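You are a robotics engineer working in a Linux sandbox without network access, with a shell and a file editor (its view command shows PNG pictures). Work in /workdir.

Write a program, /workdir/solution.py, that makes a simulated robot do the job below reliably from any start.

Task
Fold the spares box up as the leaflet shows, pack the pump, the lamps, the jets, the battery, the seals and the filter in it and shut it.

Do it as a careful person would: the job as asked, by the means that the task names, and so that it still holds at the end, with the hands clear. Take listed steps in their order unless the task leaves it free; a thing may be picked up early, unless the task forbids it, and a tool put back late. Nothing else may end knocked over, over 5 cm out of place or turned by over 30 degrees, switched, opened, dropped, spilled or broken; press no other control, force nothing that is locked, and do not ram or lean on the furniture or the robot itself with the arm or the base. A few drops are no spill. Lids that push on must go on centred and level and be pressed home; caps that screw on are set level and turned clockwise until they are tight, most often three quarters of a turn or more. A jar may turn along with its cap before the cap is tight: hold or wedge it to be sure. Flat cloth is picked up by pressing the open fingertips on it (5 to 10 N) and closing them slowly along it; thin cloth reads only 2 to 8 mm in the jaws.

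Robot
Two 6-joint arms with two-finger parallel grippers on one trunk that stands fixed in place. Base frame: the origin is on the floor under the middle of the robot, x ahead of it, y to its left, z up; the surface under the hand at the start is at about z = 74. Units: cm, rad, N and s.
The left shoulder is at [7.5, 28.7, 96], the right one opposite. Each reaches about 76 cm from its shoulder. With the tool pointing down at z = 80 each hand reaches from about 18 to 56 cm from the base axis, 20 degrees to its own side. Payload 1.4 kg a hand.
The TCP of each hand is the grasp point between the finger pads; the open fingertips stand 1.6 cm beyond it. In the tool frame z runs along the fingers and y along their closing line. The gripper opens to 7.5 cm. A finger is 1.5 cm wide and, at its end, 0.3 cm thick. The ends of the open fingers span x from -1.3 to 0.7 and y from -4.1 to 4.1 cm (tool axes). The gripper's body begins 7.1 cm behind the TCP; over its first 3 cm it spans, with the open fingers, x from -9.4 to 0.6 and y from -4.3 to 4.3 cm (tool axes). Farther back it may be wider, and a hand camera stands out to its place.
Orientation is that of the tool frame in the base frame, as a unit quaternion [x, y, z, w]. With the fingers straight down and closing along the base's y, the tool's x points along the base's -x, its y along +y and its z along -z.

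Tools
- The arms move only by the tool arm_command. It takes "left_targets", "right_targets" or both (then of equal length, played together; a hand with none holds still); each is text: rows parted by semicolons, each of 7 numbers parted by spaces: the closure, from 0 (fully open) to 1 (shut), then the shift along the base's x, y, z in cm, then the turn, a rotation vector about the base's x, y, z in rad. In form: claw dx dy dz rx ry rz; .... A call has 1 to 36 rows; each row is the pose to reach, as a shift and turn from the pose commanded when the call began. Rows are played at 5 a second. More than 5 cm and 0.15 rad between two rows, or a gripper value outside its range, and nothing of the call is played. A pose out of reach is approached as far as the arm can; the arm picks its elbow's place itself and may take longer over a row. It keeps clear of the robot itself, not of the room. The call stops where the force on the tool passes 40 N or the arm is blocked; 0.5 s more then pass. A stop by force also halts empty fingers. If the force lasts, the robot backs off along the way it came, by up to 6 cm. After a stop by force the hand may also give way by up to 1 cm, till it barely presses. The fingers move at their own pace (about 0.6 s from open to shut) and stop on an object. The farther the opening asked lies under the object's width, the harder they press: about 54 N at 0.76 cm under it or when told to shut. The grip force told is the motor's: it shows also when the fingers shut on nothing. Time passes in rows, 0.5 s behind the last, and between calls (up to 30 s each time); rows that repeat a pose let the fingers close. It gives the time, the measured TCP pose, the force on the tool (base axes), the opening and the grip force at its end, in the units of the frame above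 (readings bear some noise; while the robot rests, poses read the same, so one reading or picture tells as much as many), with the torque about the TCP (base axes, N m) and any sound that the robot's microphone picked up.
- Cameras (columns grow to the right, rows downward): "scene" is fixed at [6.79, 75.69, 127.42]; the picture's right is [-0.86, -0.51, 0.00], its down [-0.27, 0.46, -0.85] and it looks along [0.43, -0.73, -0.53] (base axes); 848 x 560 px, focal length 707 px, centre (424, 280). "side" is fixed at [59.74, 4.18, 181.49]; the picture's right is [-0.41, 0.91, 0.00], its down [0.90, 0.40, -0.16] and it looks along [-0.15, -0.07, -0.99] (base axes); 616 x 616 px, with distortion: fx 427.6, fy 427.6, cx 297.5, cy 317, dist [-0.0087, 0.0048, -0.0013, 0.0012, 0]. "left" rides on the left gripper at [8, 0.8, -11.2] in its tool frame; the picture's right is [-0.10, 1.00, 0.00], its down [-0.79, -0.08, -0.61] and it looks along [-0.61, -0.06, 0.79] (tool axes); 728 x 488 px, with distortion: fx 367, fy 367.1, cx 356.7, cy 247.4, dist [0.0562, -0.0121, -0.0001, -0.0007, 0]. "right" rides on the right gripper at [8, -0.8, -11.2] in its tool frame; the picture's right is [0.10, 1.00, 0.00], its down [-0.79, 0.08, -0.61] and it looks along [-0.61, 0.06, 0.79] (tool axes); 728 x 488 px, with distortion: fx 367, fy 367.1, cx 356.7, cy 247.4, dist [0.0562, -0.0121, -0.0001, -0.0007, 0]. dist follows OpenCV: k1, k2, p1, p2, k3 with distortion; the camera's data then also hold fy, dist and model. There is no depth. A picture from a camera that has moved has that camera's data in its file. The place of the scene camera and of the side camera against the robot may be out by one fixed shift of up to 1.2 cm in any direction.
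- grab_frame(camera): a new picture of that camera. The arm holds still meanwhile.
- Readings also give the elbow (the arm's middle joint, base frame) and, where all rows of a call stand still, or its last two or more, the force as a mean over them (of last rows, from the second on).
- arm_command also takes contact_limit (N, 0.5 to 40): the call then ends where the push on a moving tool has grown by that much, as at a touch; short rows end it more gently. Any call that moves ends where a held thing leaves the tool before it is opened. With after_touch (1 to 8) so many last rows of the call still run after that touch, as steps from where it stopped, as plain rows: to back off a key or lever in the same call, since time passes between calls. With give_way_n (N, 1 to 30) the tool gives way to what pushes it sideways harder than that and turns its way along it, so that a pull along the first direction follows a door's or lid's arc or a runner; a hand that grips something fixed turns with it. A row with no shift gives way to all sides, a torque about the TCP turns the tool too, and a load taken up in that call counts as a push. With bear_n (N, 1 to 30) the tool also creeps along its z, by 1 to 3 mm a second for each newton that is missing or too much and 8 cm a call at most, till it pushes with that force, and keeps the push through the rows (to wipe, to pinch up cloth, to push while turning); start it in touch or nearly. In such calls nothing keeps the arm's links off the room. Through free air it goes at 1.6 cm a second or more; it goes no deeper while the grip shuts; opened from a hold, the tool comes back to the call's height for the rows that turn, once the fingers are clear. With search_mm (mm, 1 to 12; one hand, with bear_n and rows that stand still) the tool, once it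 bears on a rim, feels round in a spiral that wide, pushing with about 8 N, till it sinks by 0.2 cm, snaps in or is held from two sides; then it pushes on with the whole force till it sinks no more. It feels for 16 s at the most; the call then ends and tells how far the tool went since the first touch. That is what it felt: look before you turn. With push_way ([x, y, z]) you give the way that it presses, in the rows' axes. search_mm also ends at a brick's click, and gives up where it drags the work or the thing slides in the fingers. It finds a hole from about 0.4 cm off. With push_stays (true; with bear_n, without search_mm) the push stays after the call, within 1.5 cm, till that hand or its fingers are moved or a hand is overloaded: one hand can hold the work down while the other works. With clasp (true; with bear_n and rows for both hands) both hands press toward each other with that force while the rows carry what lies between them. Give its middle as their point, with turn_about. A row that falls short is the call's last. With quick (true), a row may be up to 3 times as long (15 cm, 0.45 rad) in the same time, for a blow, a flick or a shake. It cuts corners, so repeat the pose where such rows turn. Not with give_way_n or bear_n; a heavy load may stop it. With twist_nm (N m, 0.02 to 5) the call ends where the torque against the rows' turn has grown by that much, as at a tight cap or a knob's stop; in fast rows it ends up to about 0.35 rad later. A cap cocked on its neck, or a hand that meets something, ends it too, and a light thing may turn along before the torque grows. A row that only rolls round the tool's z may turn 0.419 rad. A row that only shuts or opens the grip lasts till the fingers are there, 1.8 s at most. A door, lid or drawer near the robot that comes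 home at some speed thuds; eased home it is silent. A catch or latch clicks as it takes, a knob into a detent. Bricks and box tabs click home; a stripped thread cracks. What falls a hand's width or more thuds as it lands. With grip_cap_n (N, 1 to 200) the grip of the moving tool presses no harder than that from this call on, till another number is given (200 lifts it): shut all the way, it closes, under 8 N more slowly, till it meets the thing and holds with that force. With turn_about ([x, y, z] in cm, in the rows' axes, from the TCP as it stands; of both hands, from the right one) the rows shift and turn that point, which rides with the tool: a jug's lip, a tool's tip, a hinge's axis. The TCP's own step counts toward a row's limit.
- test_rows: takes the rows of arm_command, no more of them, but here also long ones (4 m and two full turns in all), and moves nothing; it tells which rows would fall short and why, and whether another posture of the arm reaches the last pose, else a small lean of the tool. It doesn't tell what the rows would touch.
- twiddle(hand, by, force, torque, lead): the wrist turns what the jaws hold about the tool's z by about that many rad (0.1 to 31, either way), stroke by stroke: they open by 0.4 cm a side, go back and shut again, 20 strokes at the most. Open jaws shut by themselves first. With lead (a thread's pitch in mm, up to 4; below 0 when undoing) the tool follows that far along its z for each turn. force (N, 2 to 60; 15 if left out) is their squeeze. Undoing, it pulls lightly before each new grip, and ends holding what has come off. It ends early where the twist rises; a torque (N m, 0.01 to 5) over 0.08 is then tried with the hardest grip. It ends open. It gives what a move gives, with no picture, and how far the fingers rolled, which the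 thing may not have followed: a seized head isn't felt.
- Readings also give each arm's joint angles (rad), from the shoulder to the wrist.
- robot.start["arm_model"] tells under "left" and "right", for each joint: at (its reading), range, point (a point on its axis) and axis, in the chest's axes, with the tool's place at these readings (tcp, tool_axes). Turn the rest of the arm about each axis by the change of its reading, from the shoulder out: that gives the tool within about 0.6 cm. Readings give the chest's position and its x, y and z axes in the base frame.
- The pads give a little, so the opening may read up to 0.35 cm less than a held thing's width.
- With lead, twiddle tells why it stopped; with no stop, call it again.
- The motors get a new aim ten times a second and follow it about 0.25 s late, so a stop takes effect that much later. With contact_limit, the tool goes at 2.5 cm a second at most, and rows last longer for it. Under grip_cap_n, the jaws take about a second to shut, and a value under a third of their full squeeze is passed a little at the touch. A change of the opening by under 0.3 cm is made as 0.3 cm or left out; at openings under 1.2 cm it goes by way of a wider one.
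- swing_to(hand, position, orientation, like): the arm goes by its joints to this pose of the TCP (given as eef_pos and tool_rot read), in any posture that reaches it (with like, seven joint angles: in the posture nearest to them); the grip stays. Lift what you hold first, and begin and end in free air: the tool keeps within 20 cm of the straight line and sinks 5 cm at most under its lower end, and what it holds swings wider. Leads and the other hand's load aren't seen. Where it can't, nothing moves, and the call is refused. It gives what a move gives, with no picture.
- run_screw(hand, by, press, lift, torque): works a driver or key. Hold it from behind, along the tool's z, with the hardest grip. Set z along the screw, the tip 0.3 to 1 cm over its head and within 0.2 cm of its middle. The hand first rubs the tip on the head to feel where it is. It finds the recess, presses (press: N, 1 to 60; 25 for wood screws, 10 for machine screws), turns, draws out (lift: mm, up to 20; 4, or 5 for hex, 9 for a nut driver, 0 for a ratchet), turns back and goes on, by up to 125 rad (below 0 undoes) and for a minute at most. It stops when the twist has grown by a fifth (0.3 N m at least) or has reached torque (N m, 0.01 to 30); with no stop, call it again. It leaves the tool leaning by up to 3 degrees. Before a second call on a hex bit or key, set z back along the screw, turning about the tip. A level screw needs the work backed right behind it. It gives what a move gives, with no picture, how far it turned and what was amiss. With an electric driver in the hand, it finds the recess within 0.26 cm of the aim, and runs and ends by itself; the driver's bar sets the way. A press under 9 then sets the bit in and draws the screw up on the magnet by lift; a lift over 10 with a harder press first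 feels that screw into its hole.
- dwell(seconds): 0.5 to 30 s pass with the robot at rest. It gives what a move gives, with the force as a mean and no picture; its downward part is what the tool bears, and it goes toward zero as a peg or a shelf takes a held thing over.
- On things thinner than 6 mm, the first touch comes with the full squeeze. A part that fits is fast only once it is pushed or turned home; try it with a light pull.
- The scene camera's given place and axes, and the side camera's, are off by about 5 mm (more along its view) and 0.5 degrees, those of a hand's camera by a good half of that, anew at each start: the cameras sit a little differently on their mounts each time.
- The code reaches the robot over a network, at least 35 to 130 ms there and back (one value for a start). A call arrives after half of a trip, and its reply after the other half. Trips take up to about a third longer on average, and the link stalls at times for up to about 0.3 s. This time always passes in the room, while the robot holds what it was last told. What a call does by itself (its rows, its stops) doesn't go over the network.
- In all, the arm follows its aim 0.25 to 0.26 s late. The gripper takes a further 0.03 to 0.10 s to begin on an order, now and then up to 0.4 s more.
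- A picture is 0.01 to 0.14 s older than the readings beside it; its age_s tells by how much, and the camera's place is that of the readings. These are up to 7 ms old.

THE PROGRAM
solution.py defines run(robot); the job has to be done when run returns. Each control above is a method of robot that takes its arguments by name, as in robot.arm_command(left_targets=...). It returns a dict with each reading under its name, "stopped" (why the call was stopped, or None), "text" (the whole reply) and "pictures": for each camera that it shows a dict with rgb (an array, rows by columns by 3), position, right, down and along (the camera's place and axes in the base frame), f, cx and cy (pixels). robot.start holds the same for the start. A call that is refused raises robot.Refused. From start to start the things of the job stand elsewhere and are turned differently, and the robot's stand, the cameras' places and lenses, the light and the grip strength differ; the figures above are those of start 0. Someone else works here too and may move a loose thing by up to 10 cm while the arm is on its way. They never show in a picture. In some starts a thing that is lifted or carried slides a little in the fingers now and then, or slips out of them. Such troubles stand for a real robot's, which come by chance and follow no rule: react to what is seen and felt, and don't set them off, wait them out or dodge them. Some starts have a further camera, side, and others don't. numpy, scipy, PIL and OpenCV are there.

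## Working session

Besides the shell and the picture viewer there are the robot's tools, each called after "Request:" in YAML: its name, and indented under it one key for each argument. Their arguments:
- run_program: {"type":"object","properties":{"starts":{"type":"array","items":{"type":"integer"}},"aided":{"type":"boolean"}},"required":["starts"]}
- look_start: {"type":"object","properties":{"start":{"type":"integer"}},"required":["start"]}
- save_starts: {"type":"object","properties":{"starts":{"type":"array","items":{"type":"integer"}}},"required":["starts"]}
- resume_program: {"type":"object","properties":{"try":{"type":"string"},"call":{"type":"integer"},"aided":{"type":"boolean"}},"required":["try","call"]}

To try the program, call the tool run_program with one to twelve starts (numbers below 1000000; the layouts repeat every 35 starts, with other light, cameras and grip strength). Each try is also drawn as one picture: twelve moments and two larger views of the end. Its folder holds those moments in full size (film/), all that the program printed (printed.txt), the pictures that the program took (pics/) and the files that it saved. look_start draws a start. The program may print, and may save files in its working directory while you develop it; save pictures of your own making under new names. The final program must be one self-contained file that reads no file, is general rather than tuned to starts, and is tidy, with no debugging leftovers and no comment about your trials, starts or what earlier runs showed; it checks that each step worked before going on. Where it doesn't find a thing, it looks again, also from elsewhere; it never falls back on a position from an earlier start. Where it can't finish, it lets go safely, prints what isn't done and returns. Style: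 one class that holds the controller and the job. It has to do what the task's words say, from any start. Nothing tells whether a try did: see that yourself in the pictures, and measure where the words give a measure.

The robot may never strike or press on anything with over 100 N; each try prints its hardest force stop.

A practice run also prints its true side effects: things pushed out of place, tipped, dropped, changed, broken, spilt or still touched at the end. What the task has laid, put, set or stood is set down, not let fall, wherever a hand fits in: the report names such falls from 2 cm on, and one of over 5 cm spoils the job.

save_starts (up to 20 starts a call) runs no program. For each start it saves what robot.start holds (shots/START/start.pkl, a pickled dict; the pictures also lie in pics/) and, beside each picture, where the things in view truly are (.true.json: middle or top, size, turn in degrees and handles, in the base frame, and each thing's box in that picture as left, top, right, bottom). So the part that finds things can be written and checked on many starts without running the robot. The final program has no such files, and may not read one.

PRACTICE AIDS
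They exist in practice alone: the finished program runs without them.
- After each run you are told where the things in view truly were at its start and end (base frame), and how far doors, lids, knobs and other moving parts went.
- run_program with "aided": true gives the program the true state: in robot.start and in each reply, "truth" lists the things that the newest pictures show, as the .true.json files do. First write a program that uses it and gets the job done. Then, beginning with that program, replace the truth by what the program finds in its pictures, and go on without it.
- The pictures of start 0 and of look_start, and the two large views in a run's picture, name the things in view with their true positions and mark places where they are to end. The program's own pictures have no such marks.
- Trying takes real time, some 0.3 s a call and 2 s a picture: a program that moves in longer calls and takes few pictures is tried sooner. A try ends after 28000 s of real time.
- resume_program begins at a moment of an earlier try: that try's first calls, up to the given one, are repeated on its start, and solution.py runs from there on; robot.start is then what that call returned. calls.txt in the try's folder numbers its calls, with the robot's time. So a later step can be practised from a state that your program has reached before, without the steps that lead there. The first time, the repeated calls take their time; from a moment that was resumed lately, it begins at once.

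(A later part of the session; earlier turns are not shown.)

Request:
run_program:
  starts: [15,21,31,2,5,6,7,9,14,32]
  aided: true

```text
start 15: the program ran to its end; ended at 1362 s after 820 calls; force stops 4, the hardest at 46 N; side effects: none; picture: runs/102_start15/film.png
truly, at the start (base frame, cm): spares box middle [36.3, -16.5, 74.1], turned -2.0 degrees; pump middle [34.2, 37.2, 75.0], turned -132.0 degrees; spares box inside top [36.3, -16.4, 74.3], turned -2.0 degrees; lamps middle [24.3, 40.3, 74.8], turned 9.0 degrees; jets middle [31.0, 23.4, 74.9], turned 63.0 degrees; battery middle [23.9, -46.6, 75.0], turned -16.0 degrees; seals middle [22.5, -38.4, 74.8], turned -88.0 degrees; filter middle [39.3, -45.5, 75.0], turned -149.0 degrees; spares box front wall middle [35.8, -27.3, 74.1], turned to -0.0 degrees (shut 90.0, open 0.0); spares box wall top middle [35.7, -30.3, 74.1], turned to -0.0 degrees (shut 90.0, open 0.0); spares box left front ear middle [23.0, -26.7, 74.1], turned to -0.0 degrees (shut 90.0, open 0.0); spares box inner wall middle [35.6, -33.3, 74.1], turned to -0.0 degrees (shut 90.0, open 0.0); spares box left side middle [23.5, -16.0, 74.1], turned to 0.0 degrees (shut 90.0, open 0.0); spares box right front ear middle [48.6, -27.8, 74.1], turned to -0.0 degrees (shut 90.0, open 0.0); spares box right side middle [49.1, -17.1, 74.1], turned to 0.0 degrees (shut 90.0, open 0.0); spares box back wall middle [36.7, -5.7, 74.1], turned to -0.0 degrees (shut 90.0, open 0.0)
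truly, at the end (base frame, cm): spares box middle [41.2, 0.3, 74.1], turned -4.0 degrees; pump middle [37.3, 5.1, 75.3], turned -4.0 degrees; spares box inside top [41.2, 0.5, 74.3], turned -4.0 degrees; lamps middle [43.5, 3.8, 75.1], turned 86.0 degrees; jets middle [48.3, 4.0, 75.2], turned -94.0 degrees; battery middle [35.7, -1.8, 75.3], turned 86.0 degrees; seals middle [41.4, -3.5, 75.1], turned -95.0 degrees; filter middle [46.8, -3.0, 75.3], turned -94.0 degrees; spares box wall top middle [40.6, -7.5, 79.5], turned to 84.2 degrees (shut 90.0, open 0.0); spares box left back ear middle [34.6, 8.7, 76.8], turned to 89.5 degrees (shut 90.0, open 0.0); spares box left front ear middle [33.4, -7.0, 76.8], turned to 89.6 degrees (shut 90.0, open 0.0); spares box front wall middle [40.6, -7.9, 76.8], turned to 89.5 degrees (shut 90.0, open 0.0); spares box inner wall middle [40.6, -7.2, 76.9], turned to 95.0 degrees (shut 90.0, open 0.0); spares box back wall middle [41.8, 8.5, 76.8], turned to 87.7 degrees (shut 90.0, open 0.0); spares box lid flap middle [40.7, -6.7, 76.6], turned to 85.0 degrees (shut 90.0, open 0.0); spares box right front ear middle [47.8, -8.1, 76.8], turned to 89.6 degrees (shut 90.0, open 0.0)
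truly, parts that move: spares box front wall turns from 90 (shut) to 0 (open) degrees: -0 at the start, -0 to 90.5 on the way, 89.5 at the end; spares box wall top turns from 90 (shut) to 0 (open) degrees: -0 at the start, -0.3 to 97 on the way, 84.2 at the end; spares box left front ear turns from 90 (shut) to 0 (open) degrees: -0 at the start, -17.3 to 152.4 on the way, 89.6 at the end; spares box inner wall turns from 90 (shut) to 0 (open) degrees: -0 at the start, -0.2 to 109.9 on the way, 95 at the end; spares box left side turns from 90 (shut) to 0 (open) degrees: 0 at the start, 0 to 143.8 on the way, 89.8 at the end; spares box right front ear turns from 90 (shut) to 0 (open) degrees: -0 at the start, -29.2 to 150.7 on the way, 89.6 at the end; spares box right side turns from 90 (shut) to 0 (open) degrees: 0 at the start, 0 to 148.6 on the way, 89.6 at the end; spares box back wall turns from 90 (shut) to 0 (open) degrees: -0 at the start, -1.4 to 90.5 on the way, 87.7 at the end

start 21: the program ran to its end; ended at 1250 s after 760 calls; force stops 0; side effects: none; picture: runs/102_start21/film.png
truly, at the start (base frame, cm): spares box middle [50.1, 5.8, 74.1], turned 32.0 degrees; pump middle [56.8, 52.5, 75.0], turned 44.0 degrees; spares box inside top [50.0, 5.9, 74.3], turned 32.0 degrees; lamps middle [46.1, 55.1, 74.8], turned -157.0 degrees; jets middle [64.9, 43.3, 74.9], turned -146.0 degrees; battery middle [74.1, -18.4, 75.0], turned -34.0 degrees; seals middle [50.3, -24.4, 74.8], turned -28.0 degrees; filter middle [71.6, 4.3, 75.0], turned -101.0 degrees; spares box lid flap middle [33.5, 31.9, 74.1], turned to 0.0 degrees (shut 90.0, open 0.0); spares box lid middle [38.8, 23.6, 74.1], turned to -0.0 degrees (shut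 90.0, open 0.0); spares box left front ear middle [45.1, -10.2, 74.1], turned to -0.0 degrees (shut 90.0, open 0.0); spares box right lid wing middle [48.5, 30.2, 74.1], turned to 0.0 degrees (shut 90.0, open 0.0); spares box left lid wing middle [28.7, 17.6, 74.1], turned to 0.0 degrees (shut 90.0, open 0.0)
truly, at the end (base frame, cm): spares box middle [40.9, -0.7, 74.1], turned -4.0 degrees; pump middle [36.8, 5.1, 75.3], turned 175.0 degrees; spares box inside top [40.9, -0.5, 74.3], turned -4.0 degrees; lamps middle [42.4, 3.0, 75.1], turned 86.0 degrees; jets middle [47.1, 2.6, 75.2], turned 87.0 degrees; battery middle [35.4, -2.7, 75.3], turned 87.0 degrees; seals middle [41.2, -4.2, 75.1], turned 86.0 degrees; filter middle [46.6, -2.9, 75.3], turned 87.0 degrees; spares box wall top middle [40.3, -8.5, 79.5], turned to 85.5 degrees (shut 90.0, open 0.0); spares box left front ear middle [33.1, -8.0, 76.8], turned to 89.6 degrees (shut 90.0, open 0.0); spares box left back ear middle [34.2, 7.7, 76.8], turned to 89.5 degrees (shut 90.0, open 0.0); spares box front wall middle [40.3, -8.8, 76.8], turned to 89.5 degrees (shut 90.0, open 0.0); spares box inner wall middle [40.3, -8.1, 76.9], turned to 93.8 degrees (shut 90.0, open 0.0); spares box lid flap middle [40.4, -7.7, 76.6], turned to 85.0 degrees (shut 90.0, open 0.0); spares box back wall middle [41.5, 7.6, 76.8], turned to 87.7 degrees (shut 90.0, open 0.0); spares box right front ear middle [47.5, -9.0, 76.8], turned to 89.6 degrees (shut 90.0, open 0.0)
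truly, parts that move: spares box lid flap turns from 90 (shut) to 0 (open) degrees: 0 at the start, -0.1 to 102.8 on the way, 85 at the end; spares box lid turns from 90 (shut) to 0 (open) degrees: -0 at the start, -0.4 to 94.8 on the way, 94.7 at the end; spares box left front ear turns from 90 (shut) to 0 (open) degrees: -0 at the start, -12.7 to 152.5 on the way, 89.6 at the end; spares box right lid wing turns from 90 (shut) to 0 (open) degrees: 0 at the start, 0 to 150.8 on the way, 88.1 at the end; spares box left lid wing turns from 90 (shut) to 0 (open) degrees: 0 at the start, 0 to 149.7 on the way, 88.1 at the end; spares box back wall turns from 90 (shut) to 0 (open) degrees: -0 at the start, -2.1 to 90.5 on the way, 87.7 at the end; spares box left back ear turns from 90 (shut) to 0 (open) degrees: 0 at the start, -12.9 to 152.4 on the way, 89.5 at the end; spares box right back ear turns from 90 (shut) to 0 (open) degrees: 0 at the start, -28.9 to 152.2 on the way, 89.5 at the end

start 31: the program ran to its end; ended at 1077 s after 674 calls; force stops 1, the hardest at 40 N; side effects: none; picture: runs/102_start31/film.png
truly, at the start (base frame, cm): spares box middle [39.7, 6.5, 74.1], turned 141.0 degrees; pump middle [52.3, 29.0, 75.0], turned -146.0 degrees; spares box inside top [39.6, 6.4, 74.3], turned 141.0 degrees; lamps middle [41.6, 43.7, 74.8], turned 157.0 degrees; jets middle [54.7, 41.8, 74.9], turned -54.0 degrees; battery middle [55.6, -22.6, 75.0], turned -107.0 degrees; seals middle [46.8, -28.7, 74.8], turned 80.0 degrees; filter middle [52.6, -32.7, 75.0], turned 90.0 degrees; spares box right front ear middle [36.5, 22.9, 74.1], turned to -0.0 degrees (shut 90.0, open 0.0); spares box back wall middle [33.0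, -1.9, 74.1], turned to -0.0 degrees (shut 90.0, open 0.0); spares box lid middle [26.5, -9.9, 74.1], turned to -0.0 degrees (shut 90.0, open 0.0); spares box right side middle [29.7, 14.6, 74.1], turned to 0.0 degrees (shut 90.0, open 0.0); spares box left lid wing middle [35.4, -17.5, 74.1], turned to 0.0 degrees (shut 90.0, open 0.0); spares box left back ear middle [43.0, -9.9, 74.1], turned to 0.0 degrees (shut 90.0, open 0.0); spares box front wall middle [46.5, 15.0, 74.1], turned to -0.0 degrees (shut 90.0, open 0.0); spares box wall top middle [48.4, 17.3, 74.1], turned to -0.0 degrees (shut 90.0, open 0.0)
truly, at the end (base frame, cm): spares box middle [39.8, 0.3, 74.1], turned -175.0 degrees; pump middle [34.4, 3.1, 75.3], turned -174.0 degrees; spares box inside top [39.8, 0.1, 74.3], turned -175.0 degrees; lamps middle [40.7, 3.6, 75.1], turned 93.0 degrees; jets middle [45.5, 4.5, 75.2], turned -85.0 degrees; battery middle [35.2, -3.1, 75.3], turned 95.0 degrees; seals middle [40.9, -4.0, 75.1], turned -85.0 degrees; filter middle [46.0, -3.3, 75.3], turned -85.0 degrees; spares box wall top middle [39.0, 8.1, 79.5], turned to 84.6 degrees (shut 90.0, open 0.0); spares box right back ear middle [33.3, -8.2, 76.8], turned to 89.5 degrees (shut 90.0, open 0.0); spares box front wall middle [39.0, 8.4, 76.8], turned to 89.5 degrees (shut 90.0, open 0.0); spares box back wall middle [40.5, -8.0, 76.8], turned to 87.7 degrees (shut 90.0, open 0.0); spares box inner wall middle [39.1, 7.7, 76.9], turned to 94.6 degrees (shut 90.0, open 0.0); spares box lid flap middle [39.1, 7.3, 76.6], turned to 85.0 degrees (shut 90.0, open 0.0); spares box left back ear middle [47.7, -6.9, 76.8], turned to 89.5 degrees (shut 90.0, open 0.0); spares box right lid wing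 middle [30.1, -1.1, 77.1], turned to 88.1 degrees (shut 90.0, open 0.0)
truly, parts that move: spares box right front ear turns from 90 (shut) to 0 (open) degrees: -0 at the start, -18.8 to 152.5 on the way, 89.6 at the end; spares box back wall turns from 90 (shut) to 0 (open) degrees: -0 at the start, -3.1 to 90.5 on the way, 87.7 at the end; spares box lid turns from 90 (shut) to 0 (open) degrees: -0 at the start, -0.8 to 94.7 on the way, 94.7 at the end; spares box right side turns from 90 (shut) to 0 (open) degrees: 0 at the start, 0 to 144.5 on the way, 89.7 at the end; spares box left lid wing turns from 90 (shut) to 0 (open) degrees: 0 at the start, 0 to 151.7 on the way, 88.3 at the end; spares box left back ear turns from 90 (shut) to 0 (open) degrees: 0 at the start, -26.4 to 148.2 on the way, 89.5 at the end; spares box front wall turns from 90 (shut) to 0 (open) degrees: -0 at the start, -0 to 90.5 on the way, 89.5 at the end; spares box wall top turns from 90 (shut) to 0 (open) degrees: -0 at the start, -0 to 97.5 on the way, 84.6 at the end

start 2: the program ran to its end; ended at 1156 s after 695 calls; force stops 0; side effects: none; picture: runs/102_start2/film.png
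truly, at the start (base frame, cm): spares box middle [43.8, -3.7, 74.1], turned 0.0 degrees; pump middle [40.6, 38.2, 75.0], turned 5.0 degrees; spares box inside top [43.8, -3.6, 74.3], turned 0.0 degrees; lamps middle [55.5, 42.6, 74.8], turned -56.0 degrees; jets middle [56.5, 31.5, 74.9], turned 2.0 degrees; battery middle [28.3, -22.7, 75.0], turned -9.0 degrees; seals middle [66.7, -32.0, 74.8], turned -116.0 degrees; filter middle [39.8, -29.4, 75.0], turned 48.0 degrees; spares box left front ear middle [31.0, -14.5, 74.1], turned to -0.0 degrees (shut 90.0, open 0.0); spares box left side middle [31.0, -3.7, 74.1], turned to 0.0 degrees (shut 90.0, open 0.0); spares box front wall middle [43.8, -14.6, 74.1], turned to -0.0 degrees (shut 90.0, open 0.0); spares box wall top middle [43.8, -17.6, 74.1], turned to -0.0 degrees (shut 90.0, open 0.0); spares box inner wall middle [43.8, -20.5, 74.1], turned to -0.0 degrees (shut 90.0, open 0.0); spares box left back ear middle [31.0, 7.1, 74.1], turned to 0.0 degrees (shut 90.0, open 0.0); spares box left lid wing middle [32.1, 17.8, 74.1], turned to 0.0 degrees (shut 90.0, open 0.0); spares box back wall middle [43.8, 7.1, 74.1], turned to -0.0 degrees (shut 90.0, open 0.0)
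truly, at the end (base frame, cm): spares box middle [39.8, 0.3, 74.1], turned -4.0 degrees; spares box inside top [39.8, 0.5, 74.3], turned -4.0 degrees; jets middle [46.3, 3.5, 75.2], turned -95.0 degrees; battery middle [34.4, -2.1, 75.3], turned 86.0 degrees; seals middle [40.4, -2.5, 75.1], turned -94.0 degrees; filter middle [45.5, -3.5, 75.3], turned 86.0 degrees; spares box left back ear middle [33.1, 8.7, 76.8], turned to 89.5 degrees (shut 90.0, open 0.0); spares box wall top middle [39.2, -7.5, 79.5], turned to 85.4 degrees (shut 90.0, open 0.0); spares box left front ear middle [32.0, -7.0, 76.8], turned to 89.6 degrees (shut 90.0, open 0.0); spares box back wall middle [40.4, 8.6, 76.8], turned to 87.7 degrees (shut 90.0, open 0.0); spares box front wall middle [39.2, -7.8, 76.8], turned to 89.5 degrees (shut 90.0, open 0.0); spares box inner wall middle [39.2, -7.1, 76.9], turned to 93.8 degrees (shut 90.0, open 0.0); spares box lid flap middle [39.3, -6.7, 76.6], turned to 85.0 degrees (shut 90.0, open 0.0); spares box right front ear middle [46.4, -8.0, 76.8], turned to 89.6 degrees (shut 90.0, open 0.0); spares box right back ear middle [47.5, 7.6, 76.8], turned to 89.5 degrees (shut 90.0, open 0.0); spares box left lid wing middle [30.1, 1.5, 77.1], turned to 88.1 degrees (shut 90.0, open 0.0)
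truly, parts that move: spares box left front ear turns from 90 (shut) to 0 (open) degrees: -0 at the start, -17 to 152.2 on the way, 89.6 at the end; spares box left side turns from 90 (shut) to 0 (open) degrees: 0 at the start, 0 to 143.8 on the way, 89.7 at the end; spares box front wall turns from 90 (shut) to 0 (open) degrees: -0 at the start, -0 to 90.5 on the way, 89.5 at the end; spares box wall top turns from 90 (shut) to 0 (open) degrees: -0 at the start, -0.3 to 97.1 on the way, 85.4 at the end; spares box inner wall turns from 90 (shut) to 0 (open) degrees: -0 at the start, -0.4 to 110 on the way, 93.8 at the end; spares box left back ear turns from 90 (shut) to 0 (open) degrees: 0 at the start, -17.3 to 152.1 on the way, 89.5 at the end; spares box left lid wing turns from 90 (shut) to 0 (open) degrees: 0 at the start, 0 to 147.5 on the way, 88.1 at the end; spares box back wall turns from 90 (shut) to 0 (open) degrees: -0 at the start, -2.6 to 90.5 on the way, 87.7 at the end

start 5: the program ran to its end; ended at 1119 s after 670 calls; force stops 1, the hardest at 40 N; side effects: none; picture: runs/102_start5/film.png
truly, at the start (base frame, cm): spares box middle [53.3, 1.2, 74.1], turned 17.0 degrees; pump middle [41.5, 40.4, 75.0], turned -34.0 degrees; spares box inside top [53.2, 1.4, 74.3], turned 17.0 degrees; lamps middle [68.2, 32.3, 74.8], turned -108.0 degrees; jets middle [29.6, 23.7, 74.9], turned -93.0 degrees; battery middle [57.2, -28.2, 75.0], turned 148.0 degrees; seals middle [53.6, -40.5, 74.8], turned -74.0 degrees; filter middle [70.4, -23.6, 75.0], turned -177.0 degrees; spares box left lid wing middle [35.8, 18.3, 74.1], turned to 0.0 degrees (shut 90.0, open 0.0); spares box left back ear middle [37.9, 7.8,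 74.1], turned to 0.0 degrees (shut 90.0, open 0.0); spares box left side middle [41.0, -2.5, 74.1], turned to 0.0 degrees (shut 90.0, open 0.0); spares box lid middle [47.1, 21.4, 74.1], turned to 0.0 degrees (shut 90.0, open 0.0); spares box back wall middle [50.1, 11.6, 74.1], turned to -0.0 degrees (shut 90.0, open 0.0); spares box lid flap middle [44.2, 30.9, 74.1], turned to 0.0 degrees (shut 90.0, open 0.0); spares box left front ear middle [44.1, -12.8, 74.1], turned to -0.0 degrees (shut 90.0, open 0.0); spares box right lid wing middle [58.3, 25.2, 74.1], turned to 0.0 degrees (shut 90.0, open 0.0)
truly, at the end (base frame, cm): spares box middle [39.5, -0.3, 74.1], turned -4.0 degrees; pump middle [35.5, 5.1, 75.3], turned -4.0 degrees; spares box inside top [39.6, -0.2, 74.3], turned -4.0 degrees; lamps middle [41.3, 3.3, 75.1], turned -95.0 degrees; jets middle [46.4, 2.9, 75.2], turned 85.0 degrees; battery middle [33.9, -2.0, 75.3], turned -95.0 degrees; seals middle [39.4, -4.3, 75.1], turned -93.0 degrees; filter middle [45.0, -2.9, 75.3], turned -95.0 degrees; spares box wall top middle [39.0, -8.2, 79.5], turned to 86.4 degrees (shut 90.0, open 0.0); spares box left front ear middle [31.8, -7.6, 76.8], turned to 89.6 degrees (shut 90.0, open 0.0); spares box left back ear middle [32.9, 8.0, 76.8], turned to 89.5 degrees (shut 90.0, open 0.0); spares box front wall middle [38.9, -8.5, 76.8], turned to 89.5 degrees (shut 90.0, open 0.0); spares box inner wall middle [39.0, -7.8, 76.9], turned to 92.9 degrees (shut 90.0, open 0.0); spares box back wall middle [40.1, 7.9, 76.8], turned to 87.7 degrees (shut 90.0, open 0.0); spares box lid flap middle [39.0, -7.3, 76.6], turned to 85.0 degrees (shut 90.0, open 0.0); spares box left lid wing middle [29.8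, 0.8, 77.1], turned to 88.1 degrees (shut 90.0, open 0.0)
truly, parts that move: spares box left lid wing turns from 90 (shut) to 0 (open) degrees: 0 at the start, 0 to 148.4 on the way, 88.1 at the end; spares box left back ear turns from 90 (shut) to 0 (open) degrees: 0 at the start, -19.6 to 152.1 on the way, 89.5 at the end; spares box left side turns from 90 (shut) to 0 (open) degrees: 0 at the start, 0 to 144.7 on the way, 89.7 at the end; spares box lid turns from 90 (shut) to 0 (open) degrees: 0 at the start, -1.8 to 94.8 on the way, 94.7 at the end; spares box back wall turns from 90 (shut) to 0 (open) degrees: -0 at the start, -1.4 to 90.5 on the way, 87.7 at the end; spares box lid flap turns from 90 (shut) to 0 (open) degrees: 0 at the start, -0.1 to 107.7 on the way, 85 at the end; spares box left front ear turns from 90 (shut) to 0 (open) degrees: -0 at the start, -19.3 to 152.4 on the way, 89.6 at the end; spares box right lid wing turns from 90 (shut) to 0 (open) degrees: 0 at the start, 0 to 149.8 on the way, 88.1 at the end

start 6: the program ran to its end; ended at 1196 s after 731 calls; force stops 1, the hardest at 40 N; side effects: none; picture: runs/102_start6/film.png
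truly, at the start (base frame, cm): spares box middle [45.8, -2.4, 74.1], turned 33.0 degrees; pump middle [34.6, 44.2, 75.0], turned 47.0 degrees; spares box inside top [45.7, -2.2, 74.3], turned 33.0 degrees; lamps middle [47.3, 34.5, 74.8], turned 33.0 degrees; jets middle [42.8, 42.2, 74.9], turned 107.0 degrees; battery middle [43.3, -37.3, 75.0], turned 143.0 degrees; seals middle [64.4, -37.7, 74.8], turned 180.0 degrees; filter middle [64.2, -21.8, 75.0], turned 54.0 degrees; spares box lid flap middle [28.9, 23.5, 74.1], turned to 0.0 degrees (shut 90.0, open 0.0); spares box left front ear middle [41.0, -18.4, 74.1], turned to -0.0 degrees (shut 90.0, open 0.0); spares box right lid wing middle [43.9, 22.0, 74.1], turned to 0.0 degrees (shut 90.0, open 0.0); spares box left side middle [35.1, -9.4, 74.1], turned to 0.0 degrees (shut 90.0, open 0.0); spares box lid middle [34.2, 15.3, 74.1], turned to -0.0 degrees (shut 90.0, open 0.0)
truly, at the end (base frame, cm): spares box middle [39.6, -1.3, 74.1], turned -5.0 degrees; pump middle [35.6, 3.5, 75.3], turned 174.0 degrees; spares box inside top [39.6, -1.1, 74.3], turned -5.0 degrees; lamps middle [41.6, 2.4, 75.1], turned -95.0 degrees; battery middle [33.9, -3.5, 75.3], turned -95.0 degrees; seals middle [39.7, -4.7, 75.1], turned -96.0 degrees; filter middle [45.1, -5.1, 75.3], turned 84.0 degrees; spares box left back ear middle [33.1, 7.2, 76.8], turned to 89.5 degrees (shut 90.0, open 0.0); spares box wall top middle [38.8, -9.1, 79.5], turned to 85.8 degrees (shut 90.0, open 0.0); spares box left front ear middle [31.6, -8.4, 76.8], turned to 89.6 degrees (shut 90.0, open 0.0); spares box back wall middle [40.4, 6.9, 76.8], turned to 87.7 degrees (shut 90.0, open 0.0); spares box front wall middle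 [38.8, -9.4, 76.8], turned to 89.5 degrees (shut 90.0, open 0.0); spares box inner wall middle [38.9, -8.8, 76.9], turned to 94.5 degrees (shut 90.0, open 0.0); spares box lid flap middle [38.9, -8.3, 76.6], turned to 83.7 degrees (shut 90.0, open 0.0); spares box right front ear middle [46.0, -9.8, 76.8], turned to 89.6 degrees (shut 90.0, open 0.0); spares box right back ear middle [47.5, 5.8, 76.8], turned to 89.5 degrees (shut 90.0, open 0.0)
truly, parts that move: spares box lid flap turns from 90 (shut) to 0 (open) degrees: 0 at the start, -0.1 to 103.7 on the way, 83.7 at the end; spares box left front ear turns from 90 (shut) to 0 (open) degrees: -0 at the start, -13.4 to 152.3 on the way, 89.6 at the end; spares box right lid wing turns from 90 (shut) to 0 (open) degrees: 0 at the start, 0 to 150.4 on the way, 88.1 at the end; spares box left side turns from 90 (shut) to 0 (open) degrees: 0 at the start, 0 to 142.5 on the way, 89.7 at the end; spares box lid turns from 90 (shut) to 0 (open) degrees: -0 at the start, -0.8 to 94.8 on the way, 94.7 at the end; spares box left lid wing turns from 90 (shut) to 0 (open) degrees: 0 at the start, 0 to 150.9 on the way, 88.2 at the end; spares box back wall turns from 90 (shut) to 0 (open) degrees: -0 at the start, -1.5 to 90.5 on the way, 87.7 at the end; spares box right back ear turns from 90 (shut) to 0 (open) degrees: 0 at the start, -27.8 to 148.5 on the way, 89.5 at the end

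start 7: the program ran to its end; ended at 1110 s after 663 calls; force stops 3, the hardest at 40 N; side effects: none; picture: runs/102_start7/film.png
truly, at the start (base frame, cm): spares box middle [44.3, -2.1, 74.1], turned -2.0 degrees; pump middle [69.5, 34.5, 75.0], turned 91.0 degrees; spares box inside top [44.4, -2.0, 74.3], turned -2.0 degrees; lamps middle [42.2, 38.2, 74.8], turned -5.0 degrees; jets middle [31.4, 35.5, 74.9], turned 61.0 degrees; battery middle [64.8, -42.8, 75.0], turned 40.0 degrees; seals middle [53.4, -44.2, 74.8], turned 135.0 degrees; filter middle [45.1, -30.4, 75.0], turned 163.0 degrees; spares box left back ear middle [32.0, 9.1, 74.1], turned to 0.0 degrees (shut 90.0, open 0.0); spares box left lid wing middle [33.5, 19.8, 74.1], turned to 0.0 degrees (shut 90.0, open 0.0); spares box lid middle [45.2, 19.0, 74.1], turned to 0.0 degrees (shut 90.0, open 0.0); spares box back wall middle [44.8, 8.7, 74.1], turned to -0.0 degrees (shut 90.0, open 0.0); spares box left side middle [31.5, -1.6, 74.1], turned to 0.0 degrees (shut 90.0, open 0.0); spares box lid flap middle [45.6, 28.8, 74.1], turned to 0.0 degrees (shut 90.0, open 0.0); spares box left front ear middle [31.1, -12.4, 74.1], turned to -0.0 degrees (shut 90.0, open 0.0); spares box right lid wing middle [56.9, 18.8, 74.1], turned to 0.0 degrees (shut 90.0, open 0.0)
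truly, at the end (base frame, cm): spares box middle [40.3, 0.5, 74.1], turned -3.0 degrees; pump middle [35.4, 5.1, 75.3], turned -3.0 degrees; spares box inside top [40.3, 0.6, 74.3], turned -3.0 degrees; lamps middle [41.7, 4.7, 75.1], turned -92.0 degrees; jets middle [46.4, 4.0, 75.2], turned -93.0 degrees; battery middle [35.2, -2.2, 75.3], turned 87.0 degrees; seals middle [40.8, -2.7, 75.1], turned -93.0 degrees; spares box wall top middle [39.8, -7.4, 79.5], turned to 85.6 degrees (shut 90.0, open 0.0); spares box left back ear middle [33.5, 8.7, 76.8], turned to 89.5 degrees (shut 90.0, open 0.0); spares box left front ear middle [32.6, -7.0, 76.8], turned to 89.6 degrees (shut 90.0, open 0.0); spares box front wall middle [39.8, -7.7, 76.8], turned to 89.5 degrees (shut 90.0, open 0.0); spares box inner wall middle [39.9, -7.0, 76.9], turned to 94.8 degrees (shut 90.0, open 0.0); spares box back wall middle [40.7, 8.7, 76.8], turned to 87.7 degrees (shut 90.0, open 0.0); spares box lid flap middle [39.9, -6.6, 76.6], turned to 83.7 degrees (shut 90.0, open 0.0); spares box right front ear middle [47.0, -7.7, 76.8], turned to 89.6 degrees (shut 90.0, open 0.0); spares box right back ear middle [47.9, 7.9, 76.8], turned to 89.5 degrees (shut 90.0, open 0.0)
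truly, parts that move: spares box left back ear turns from 90 (shut) to 0 (open) degrees: 0 at the start, -15.9 to 152.4 on the way, 89.5 at the end; spares box left lid wing turns from 90 (shut) to 0 (open) degrees: 0 at the start, 0 to 149.6 on the way, 88.1 at the end; spares box lid turns from 90 (shut) to 0 (open) degrees: 0 at the start, -0.4 to 94.8 on the way, 94.7 at the end; spares box back wall turns from 90 (shut) to 0 (open) degrees: -0 at the start, -1.4 to 90.5 on the way, 87.7 at the end; spares box left side turns from 90 (shut) to 0 (open) degrees: 0 at the start, 0 to 143.2 on the way, 89.8 at the end; spares box lid flap turns from 90 (shut) to 0 (open) degrees: 0 at the start, -0.1 to 103.1 on the way, 83.7 at the end; spares box left front ear turns from 90 (shut) to 0 (open) degrees: -0 at the start, -15.4 to 152.5 on the way, 89.6 at the end; spares box right lid wing turns from 90 (shut) to 0 (open) degrees: 0 at the start, 0 to 152.5 on the way, 89.4 at the end

start 9: the program ran to its end; ended at 1156 s after 707 calls; force stops 1, the hardest at 40 N; side effects: none; picture: runs/102_start9/film.png
truly, at the start (base frame, cm): spares box middle [46.5, -9.6, 74.1], turned -31.0 degrees; pump middle [41.3, 30.5, 75.0], turned 97.0 degrees; spares box inside top [46.6, -9.5, 74.3], turned -31.0 degrees; lamps middle [38.7, 21.6, 74.8], turned -145.0 degrees; jets middle [39.6, 47.3, 74.9], turned -106.0 degrees; battery middle [57.8, -39.0, 75.0], turned 176.0 degrees; seals middle [36.3, -31.5, 74.8], turned 133.0 degrees; filter middle [46.5, -48.7, 75.0], turned -49.0 degrees; spares box inner wall middle [37.9, -24.1, 74.1], turned to -0.0 degrees (shut 90.0, open 0.0); spares box wall top middle [39.4, -21.5, 74.1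], turned to -0.0 degrees (shut 90.0, open 0.0); spares box front wall middle [41.0, -19.0, 74.1], turned to -0.0 degrees (shut 90.0, open 0.0); spares box left front ear middle [30.0, -12.4, 74.1], turned to -0.0 degrees (shut 90.0, open 0.0); spares box right front ear middle [52.0, -25.4, 74.1], turned to -0.0 degrees (shut 90.0, open 0.0); spares box left side middle [35.5, -3.1, 74.1], turned to 0.0 degrees (shut 90.0, open 0.0); spares box right side middle [57.5, -16.2, 74.1], turned to 0.0 degrees (shut 90.0, open 0.0); spares box back wall middle [52.0, -0.3, 74.1], turned to -0.0 degrees (shut 90.0, open 0.0)
truly, at the end (base frame, cm): spares box middle [40.4, -0.2, 74.1], turned -4.0 degrees; pump middle [36.0, 4.4, 75.3], turned -4.0 degrees; spares box inside top [40.4, 0.0, 74.3], turned -4.0 degrees; lamps middle [42.2, 3.4, 75.1], turned 85.0 degrees; jets middle [47.4, 3.0, 75.2], turned 85.0 degrees; seals middle [40.7, -4.2, 75.1], turned -94.0 degrees; filter middle [45.8, -4.2, 75.3], turned 85.0 degrees; spares box wall top middle [39.8, -8.0, 79.5], turned to 85.6 degrees (shut 90.0, open 0.0); spares box left front ear middle [32.6, -7.5, 76.8], turned to 89.6 degrees (shut 90.0, open 0.0); spares box left back ear middle [33.7, 8.1, 76.8], turned to 89.5 degrees (shut 90.0, open 0.0); spares box front wall middle [39.8, -8.3, 76.8], turned to 89.5 degrees (shut 90.0, open 0.0); spares box inner wall middle [39.9, -7.6, 76.9], turned to 93.6 degrees (shut 90.0, open 0.0); spares box back wall middle [40.9, 8.1, 76.8], turned to 87.7 degrees (shut 90.0, open 0.0); spares box lid flap middle [39.9, -7.2, 76.6], turned to 85.0 degrees (shut 90.0, open 0.0); spares box right front ear middle [47.0, -8.5, 76.8], turned to 89.6 degrees (shut 90.0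, open 0.0); spares box right back ear middle [48.1, 7.2, 76.8], turned to 89.5 degrees (shut 90.0, open 0.0)
truly, parts that move: spares box inner wall turns from 90 (shut) to 0 (open) degrees: -0 at the start, -0.1 to 101.6 on the way, 93.6 at the end; spares box wall top turns from 90 (shut) to 0 (open) degrees: -0 at the start, -0 to 97.3 on the way, 85.6 at the end; spares box front wall turns from 90 (shut) to 0 (open) degrees: -0 at the start, -0 to 90.5 on the way, 89.5 at the end; spares box left front ear turns from 90 (shut) to 0 (open) degrees: -0 at the start, -17.9 to 152.6 on the way, 89.6 at the end; spares box right front ear turns from 90 (shut) to 0 (open) degrees: -0 at the start, -27.8 to 147.7 on the way, 89.6 at the end; spares box left side turns from 90 (shut) to 0 (open) degrees: 0 at the start, 0 to 144.1 on the way, 90.1 at the end; spares box right side turns from 90 (shut) to 0 (open) degrees: 0 at the start, 0 to 147.9 on the way, 90.7 at the end; spares box back wall turns from 90 (shut) to 0 (open) degrees: -0 at the start, -1.4 to 90.5 on the way, 87.7 at the end

start 14: the program ran to its end; ended at 1584 s after 978 calls; force stops 0; side effects: none; picture: runs/102_start14/film.png
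truly, at the start (base frame, cm): spares box middle [45.7, -4.0, 74.1], turned 15.0 degrees; pump middle [52.8, 29.7, 75.0], turned -47.0 degrees; spares box inside top [45.6, -3.8, 74.3], turned 15.0 degrees; lamps middle [68.7, 38.9, 74.8], turned 93.0 degrees; jets middle [70.9, 29.8, 74.9], turned -110.0 degrees; battery middle [53.7, -37.9, 75.0], turned -178.0 degrees; seals middle [34.4, -34.3, 74.8], turned -135.0 degrees; filter middle [43.7, -43.4, 75.0], turned 138.0 degrees; spares box left front ear middle [36.0, -17.6, 74.1], turned to -0.0 degrees (shut 90.0, open 0.0); spares box left side middle [33.2, -7.2, 74.1], turned to 0.0 degrees (shut 90.0, open 0.0); spares box front wall middle [48.4, -14.5, 74.1], turned to -0.0 degrees (shut 90.0, open 0.0); spares box left back ear middle [30.6, 3.2, 74.1], turned to 0.0 degrees (shut 90.0, open 0.0); spares box wall top middle [49.1, -17.3, 74.1], turned to -0.0 degrees (shut 90.0, open 0.0); spares box inner wall middle [49.9, -20.2, 74.1], turned to -0.0 degrees (shut 90.0, open 0.0); spares box lid flap middle [37.9, 26.0, 74.1], turned to 0.0 degrees (shut 90.0, open 0.0); spares box back wall middle [42.9, 6.5, 74.1], turned to -0.0 degrees (shut 90.0, open 0.0)
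truly, at the end (base frame, cm): spares box middle [39.6, -3.0, 74.1], turned -9.0 degrees; spares box lid flap middle [38.3, -11.9, 79.9], turned to 21.1 degrees (shut 90.0, open 0.0); spares box wall top middle [38.4, -10.7, 79.5], turned to 86.8 degrees (shut 90.0, open 0.0); spares box front wall middle [38.4, -11.1, 76.8], turned to 89.5 degrees (shut 90.0, open 0.0); spares box lid middle [39.7, -2.2, 80.0], turned to 88.3 degrees (shut 90.0, open 0.0); spares box left lid wing middle [30.0, -1.3, 78.0], turned to 88.6 degrees (shut 90.0, open 0.0); spares box left side middle [29.7, -1.5, 76.8], turned to 91.4 degrees (shut 90.0, open 0.0); spares box back wall middle [40.9, 5.2, 76.8], turned to 87.5 degrees (shut 90.0, open 0.0); spares box right lid wing middle [51.3, -4.3, 80.5], turned to -11.9 degrees (shut 90.0, open 0.0)
truly, parts that move: spares box left front ear turns from 90 (shut) to 0 (open) degrees: -0 at the start, -18.5 to 152.2 on the way, 89.6 at the end; spares box left side turns from 90 (shut) to 0 (open) degrees: 0 at the start, 0 to 144.3 on the way, 91.4 at the end; spares box front wall turns from 90 (shut) to 0 (open) degrees: -0 at the start, -0 to 90.5 on the way, 89.5 at the end; spares box left back ear turns from 90 (shut) to 0 (open) degrees: 0 at the start, -18.7 to 151.8 on the way, 126 at the end; spares box wall top turns from 90 (shut) to 0 (open) degrees: -0 at the start, -0.1 to 97.5 on the way, 86.8 at the end; spares box inner wall turns from 90 (shut) to 0 (open) degrees: -0 at the start, -0.5 to 109.6 on the way, 92.4 at the end; spares box lid flap turns from 90 (shut) to 0 (open) degrees: 0 at the start, 0 to 102.9 on the way, 21.1 at the end; spares box back wall turns from 90 (shut) to 0 (open) degrees: -0 at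 the start, -1.9 to 90.5 on the way, 87.5 at the end
Once more, since the lid doesn't stay shut.

start 32: the program ran to its end; ended at 1512 s after 921 calls; force stops 4, the hardest at 40 N; side effects: none; picture: runs/102_start32/film.png
truly, at the start (base frame, cm): spares box middle [48.9, 14.2, 74.1], turned 34.0 degrees; pump middle [46.8, 55.9, 75.0], turned 23.0 degrees; spares box inside top [48.8, 14.4, 74.3], turned 34.0 degrees; lamps middle [54.1, 46.5, 74.8], turned 11.0 degrees; jets middle [75.5, 39.7, 74.9], turned 58.0 degrees; battery middle [63.4, -9.0, 75.0], turned -96.0 degrees; seals middle [43.4, -29.9, 74.8], turned 81.0 degrees; filter middle [67.3, -19.6, 75.0], turned -93.0 degrees; spares box lid middle [36.9, 31.7, 74.1], turned to -0.0 degrees (shut 90.0, open 0.0); spares box left lid wing middle [27.1, 25.3, 74.1], turned to 0.0 degrees (shut 90.0, open 0.0); spares box lid flap middle [31.4, 39.8, 74.1], turned to 0.0 degrees (shut 90.0, open 0.0); spares box back wall middle [42.8, 23.2, 74.1], turned to -0.0 degrees (shut 90.0, open 0.0); spares box left back ear middle [32.2, 15.9, 74.1], turned to 0.0 degrees (shut 90.0, open 0.0); spares box right lid wing middle [46.4, 38.6, 74.1], turned to 0.0 degrees (shut 90.0, open 0.0); spares box right back ear middle [53.4, 30.4, 74.1], turned to 0.0 degrees (shut 90.0, open 0.0); spares box left side middle [38.3, 7.0, 74.1], turned to 0.0 degrees (shut 90.0, open 0.0)
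truly, at the end (base frame, cm): spares box middle [40.9, -0.6, 74.1], turned -4.0 degrees; lamps middle [41.7, 4.0, 75.1], turned -94.0 degrees; jets middle [46.7, 4.0, 75.2], turned 85.0 degrees; battery middle [35.2, -1.8, 75.3], turned -95.0 degrees; seals middle [40.8, -4.6, 75.1], turned 85.0 degrees; filter middle [46.1, -5.1, 75.3], turned -94.0 degrees; spares box wall top middle [40.3, -8.4, 79.5], turned to 84.1 degrees (shut 90.0, open 0.0); spares box left front ear middle [33.1, -7.9, 76.8], turned to 89.6 degrees (shut 90.0, open 0.0); spares box front wall middle [40.3, -8.8, 76.8], turned to 89.5 degrees (shut 90.0, open 0.0); spares box inner wall middle [40.4, -8.1, 76.9], turned to 95.0 degrees (shut 90.0, open 0.0); spares box lid flap middle [40.4, -7.6, 76.6], turned to 85.1 degrees (shut 90.0, open 0.0); spares box back wall middle [41.6, 7.6, 76.8], turned to 87.7 degrees (shut 90.0, open 0.0); spares box left lid wing middle [31.2, 0.6, 77.1], turned to 88.3 degrees (shut 90.0, open 0.0); spares box right back ear middle [48.7, 6.6, 76.8], turned to 89.5 degrees (shut 90.0, open 0.0); spares box left side middle [30.8, 0.2, 76.8], turned to 90.1 degrees (shut 90.0, open 0.0); spares box lid middle [41.0, 0.1, 79.1], turned to 94.7 degrees (shut 90.0, open 0.0)
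truly, parts that move: spares box lid turns from 90 (shut) to 0 (open) degrees: -0 at the start, -2.3 to 94.8 on the way, 94.7 at the end; spares box left lid wing turns from 90 (shut) to 0 (open) degrees: 0 at the start, 0 to 149 on the way, 88.3 at the end; spares box lid flap turns from 90 (shut) to 0 (open) degrees: 0 at the start, -0.1 to 111.3 on the way, 85.1 at the end; spares box back wall turns from 90 (shut) to 0 (open) degrees: -0 at the start, -2.5 to 90.5 on the way, 87.7 at the end; spares box left back ear turns from 90 (shut) to 0 (open) degrees: 0 at the start, -14.7 to 152.1 on the way, 89.5 at the end; spares box right lid wing turns from 90 (shut) to 0 (open) degrees: 0 at the start, 0 to 151.7 on the way, 88.1 at the end; spares box right back ear turns from 90 (shut) to 0 (open) degrees: 0 at the start, -20.1 to 149.7 on the way, 89.5 at the end; spares box left side turns from 90 (shut) to 0 (open) degrees: 0 at the start, 0 to 142.9 on the way, 90.1 at the end
```

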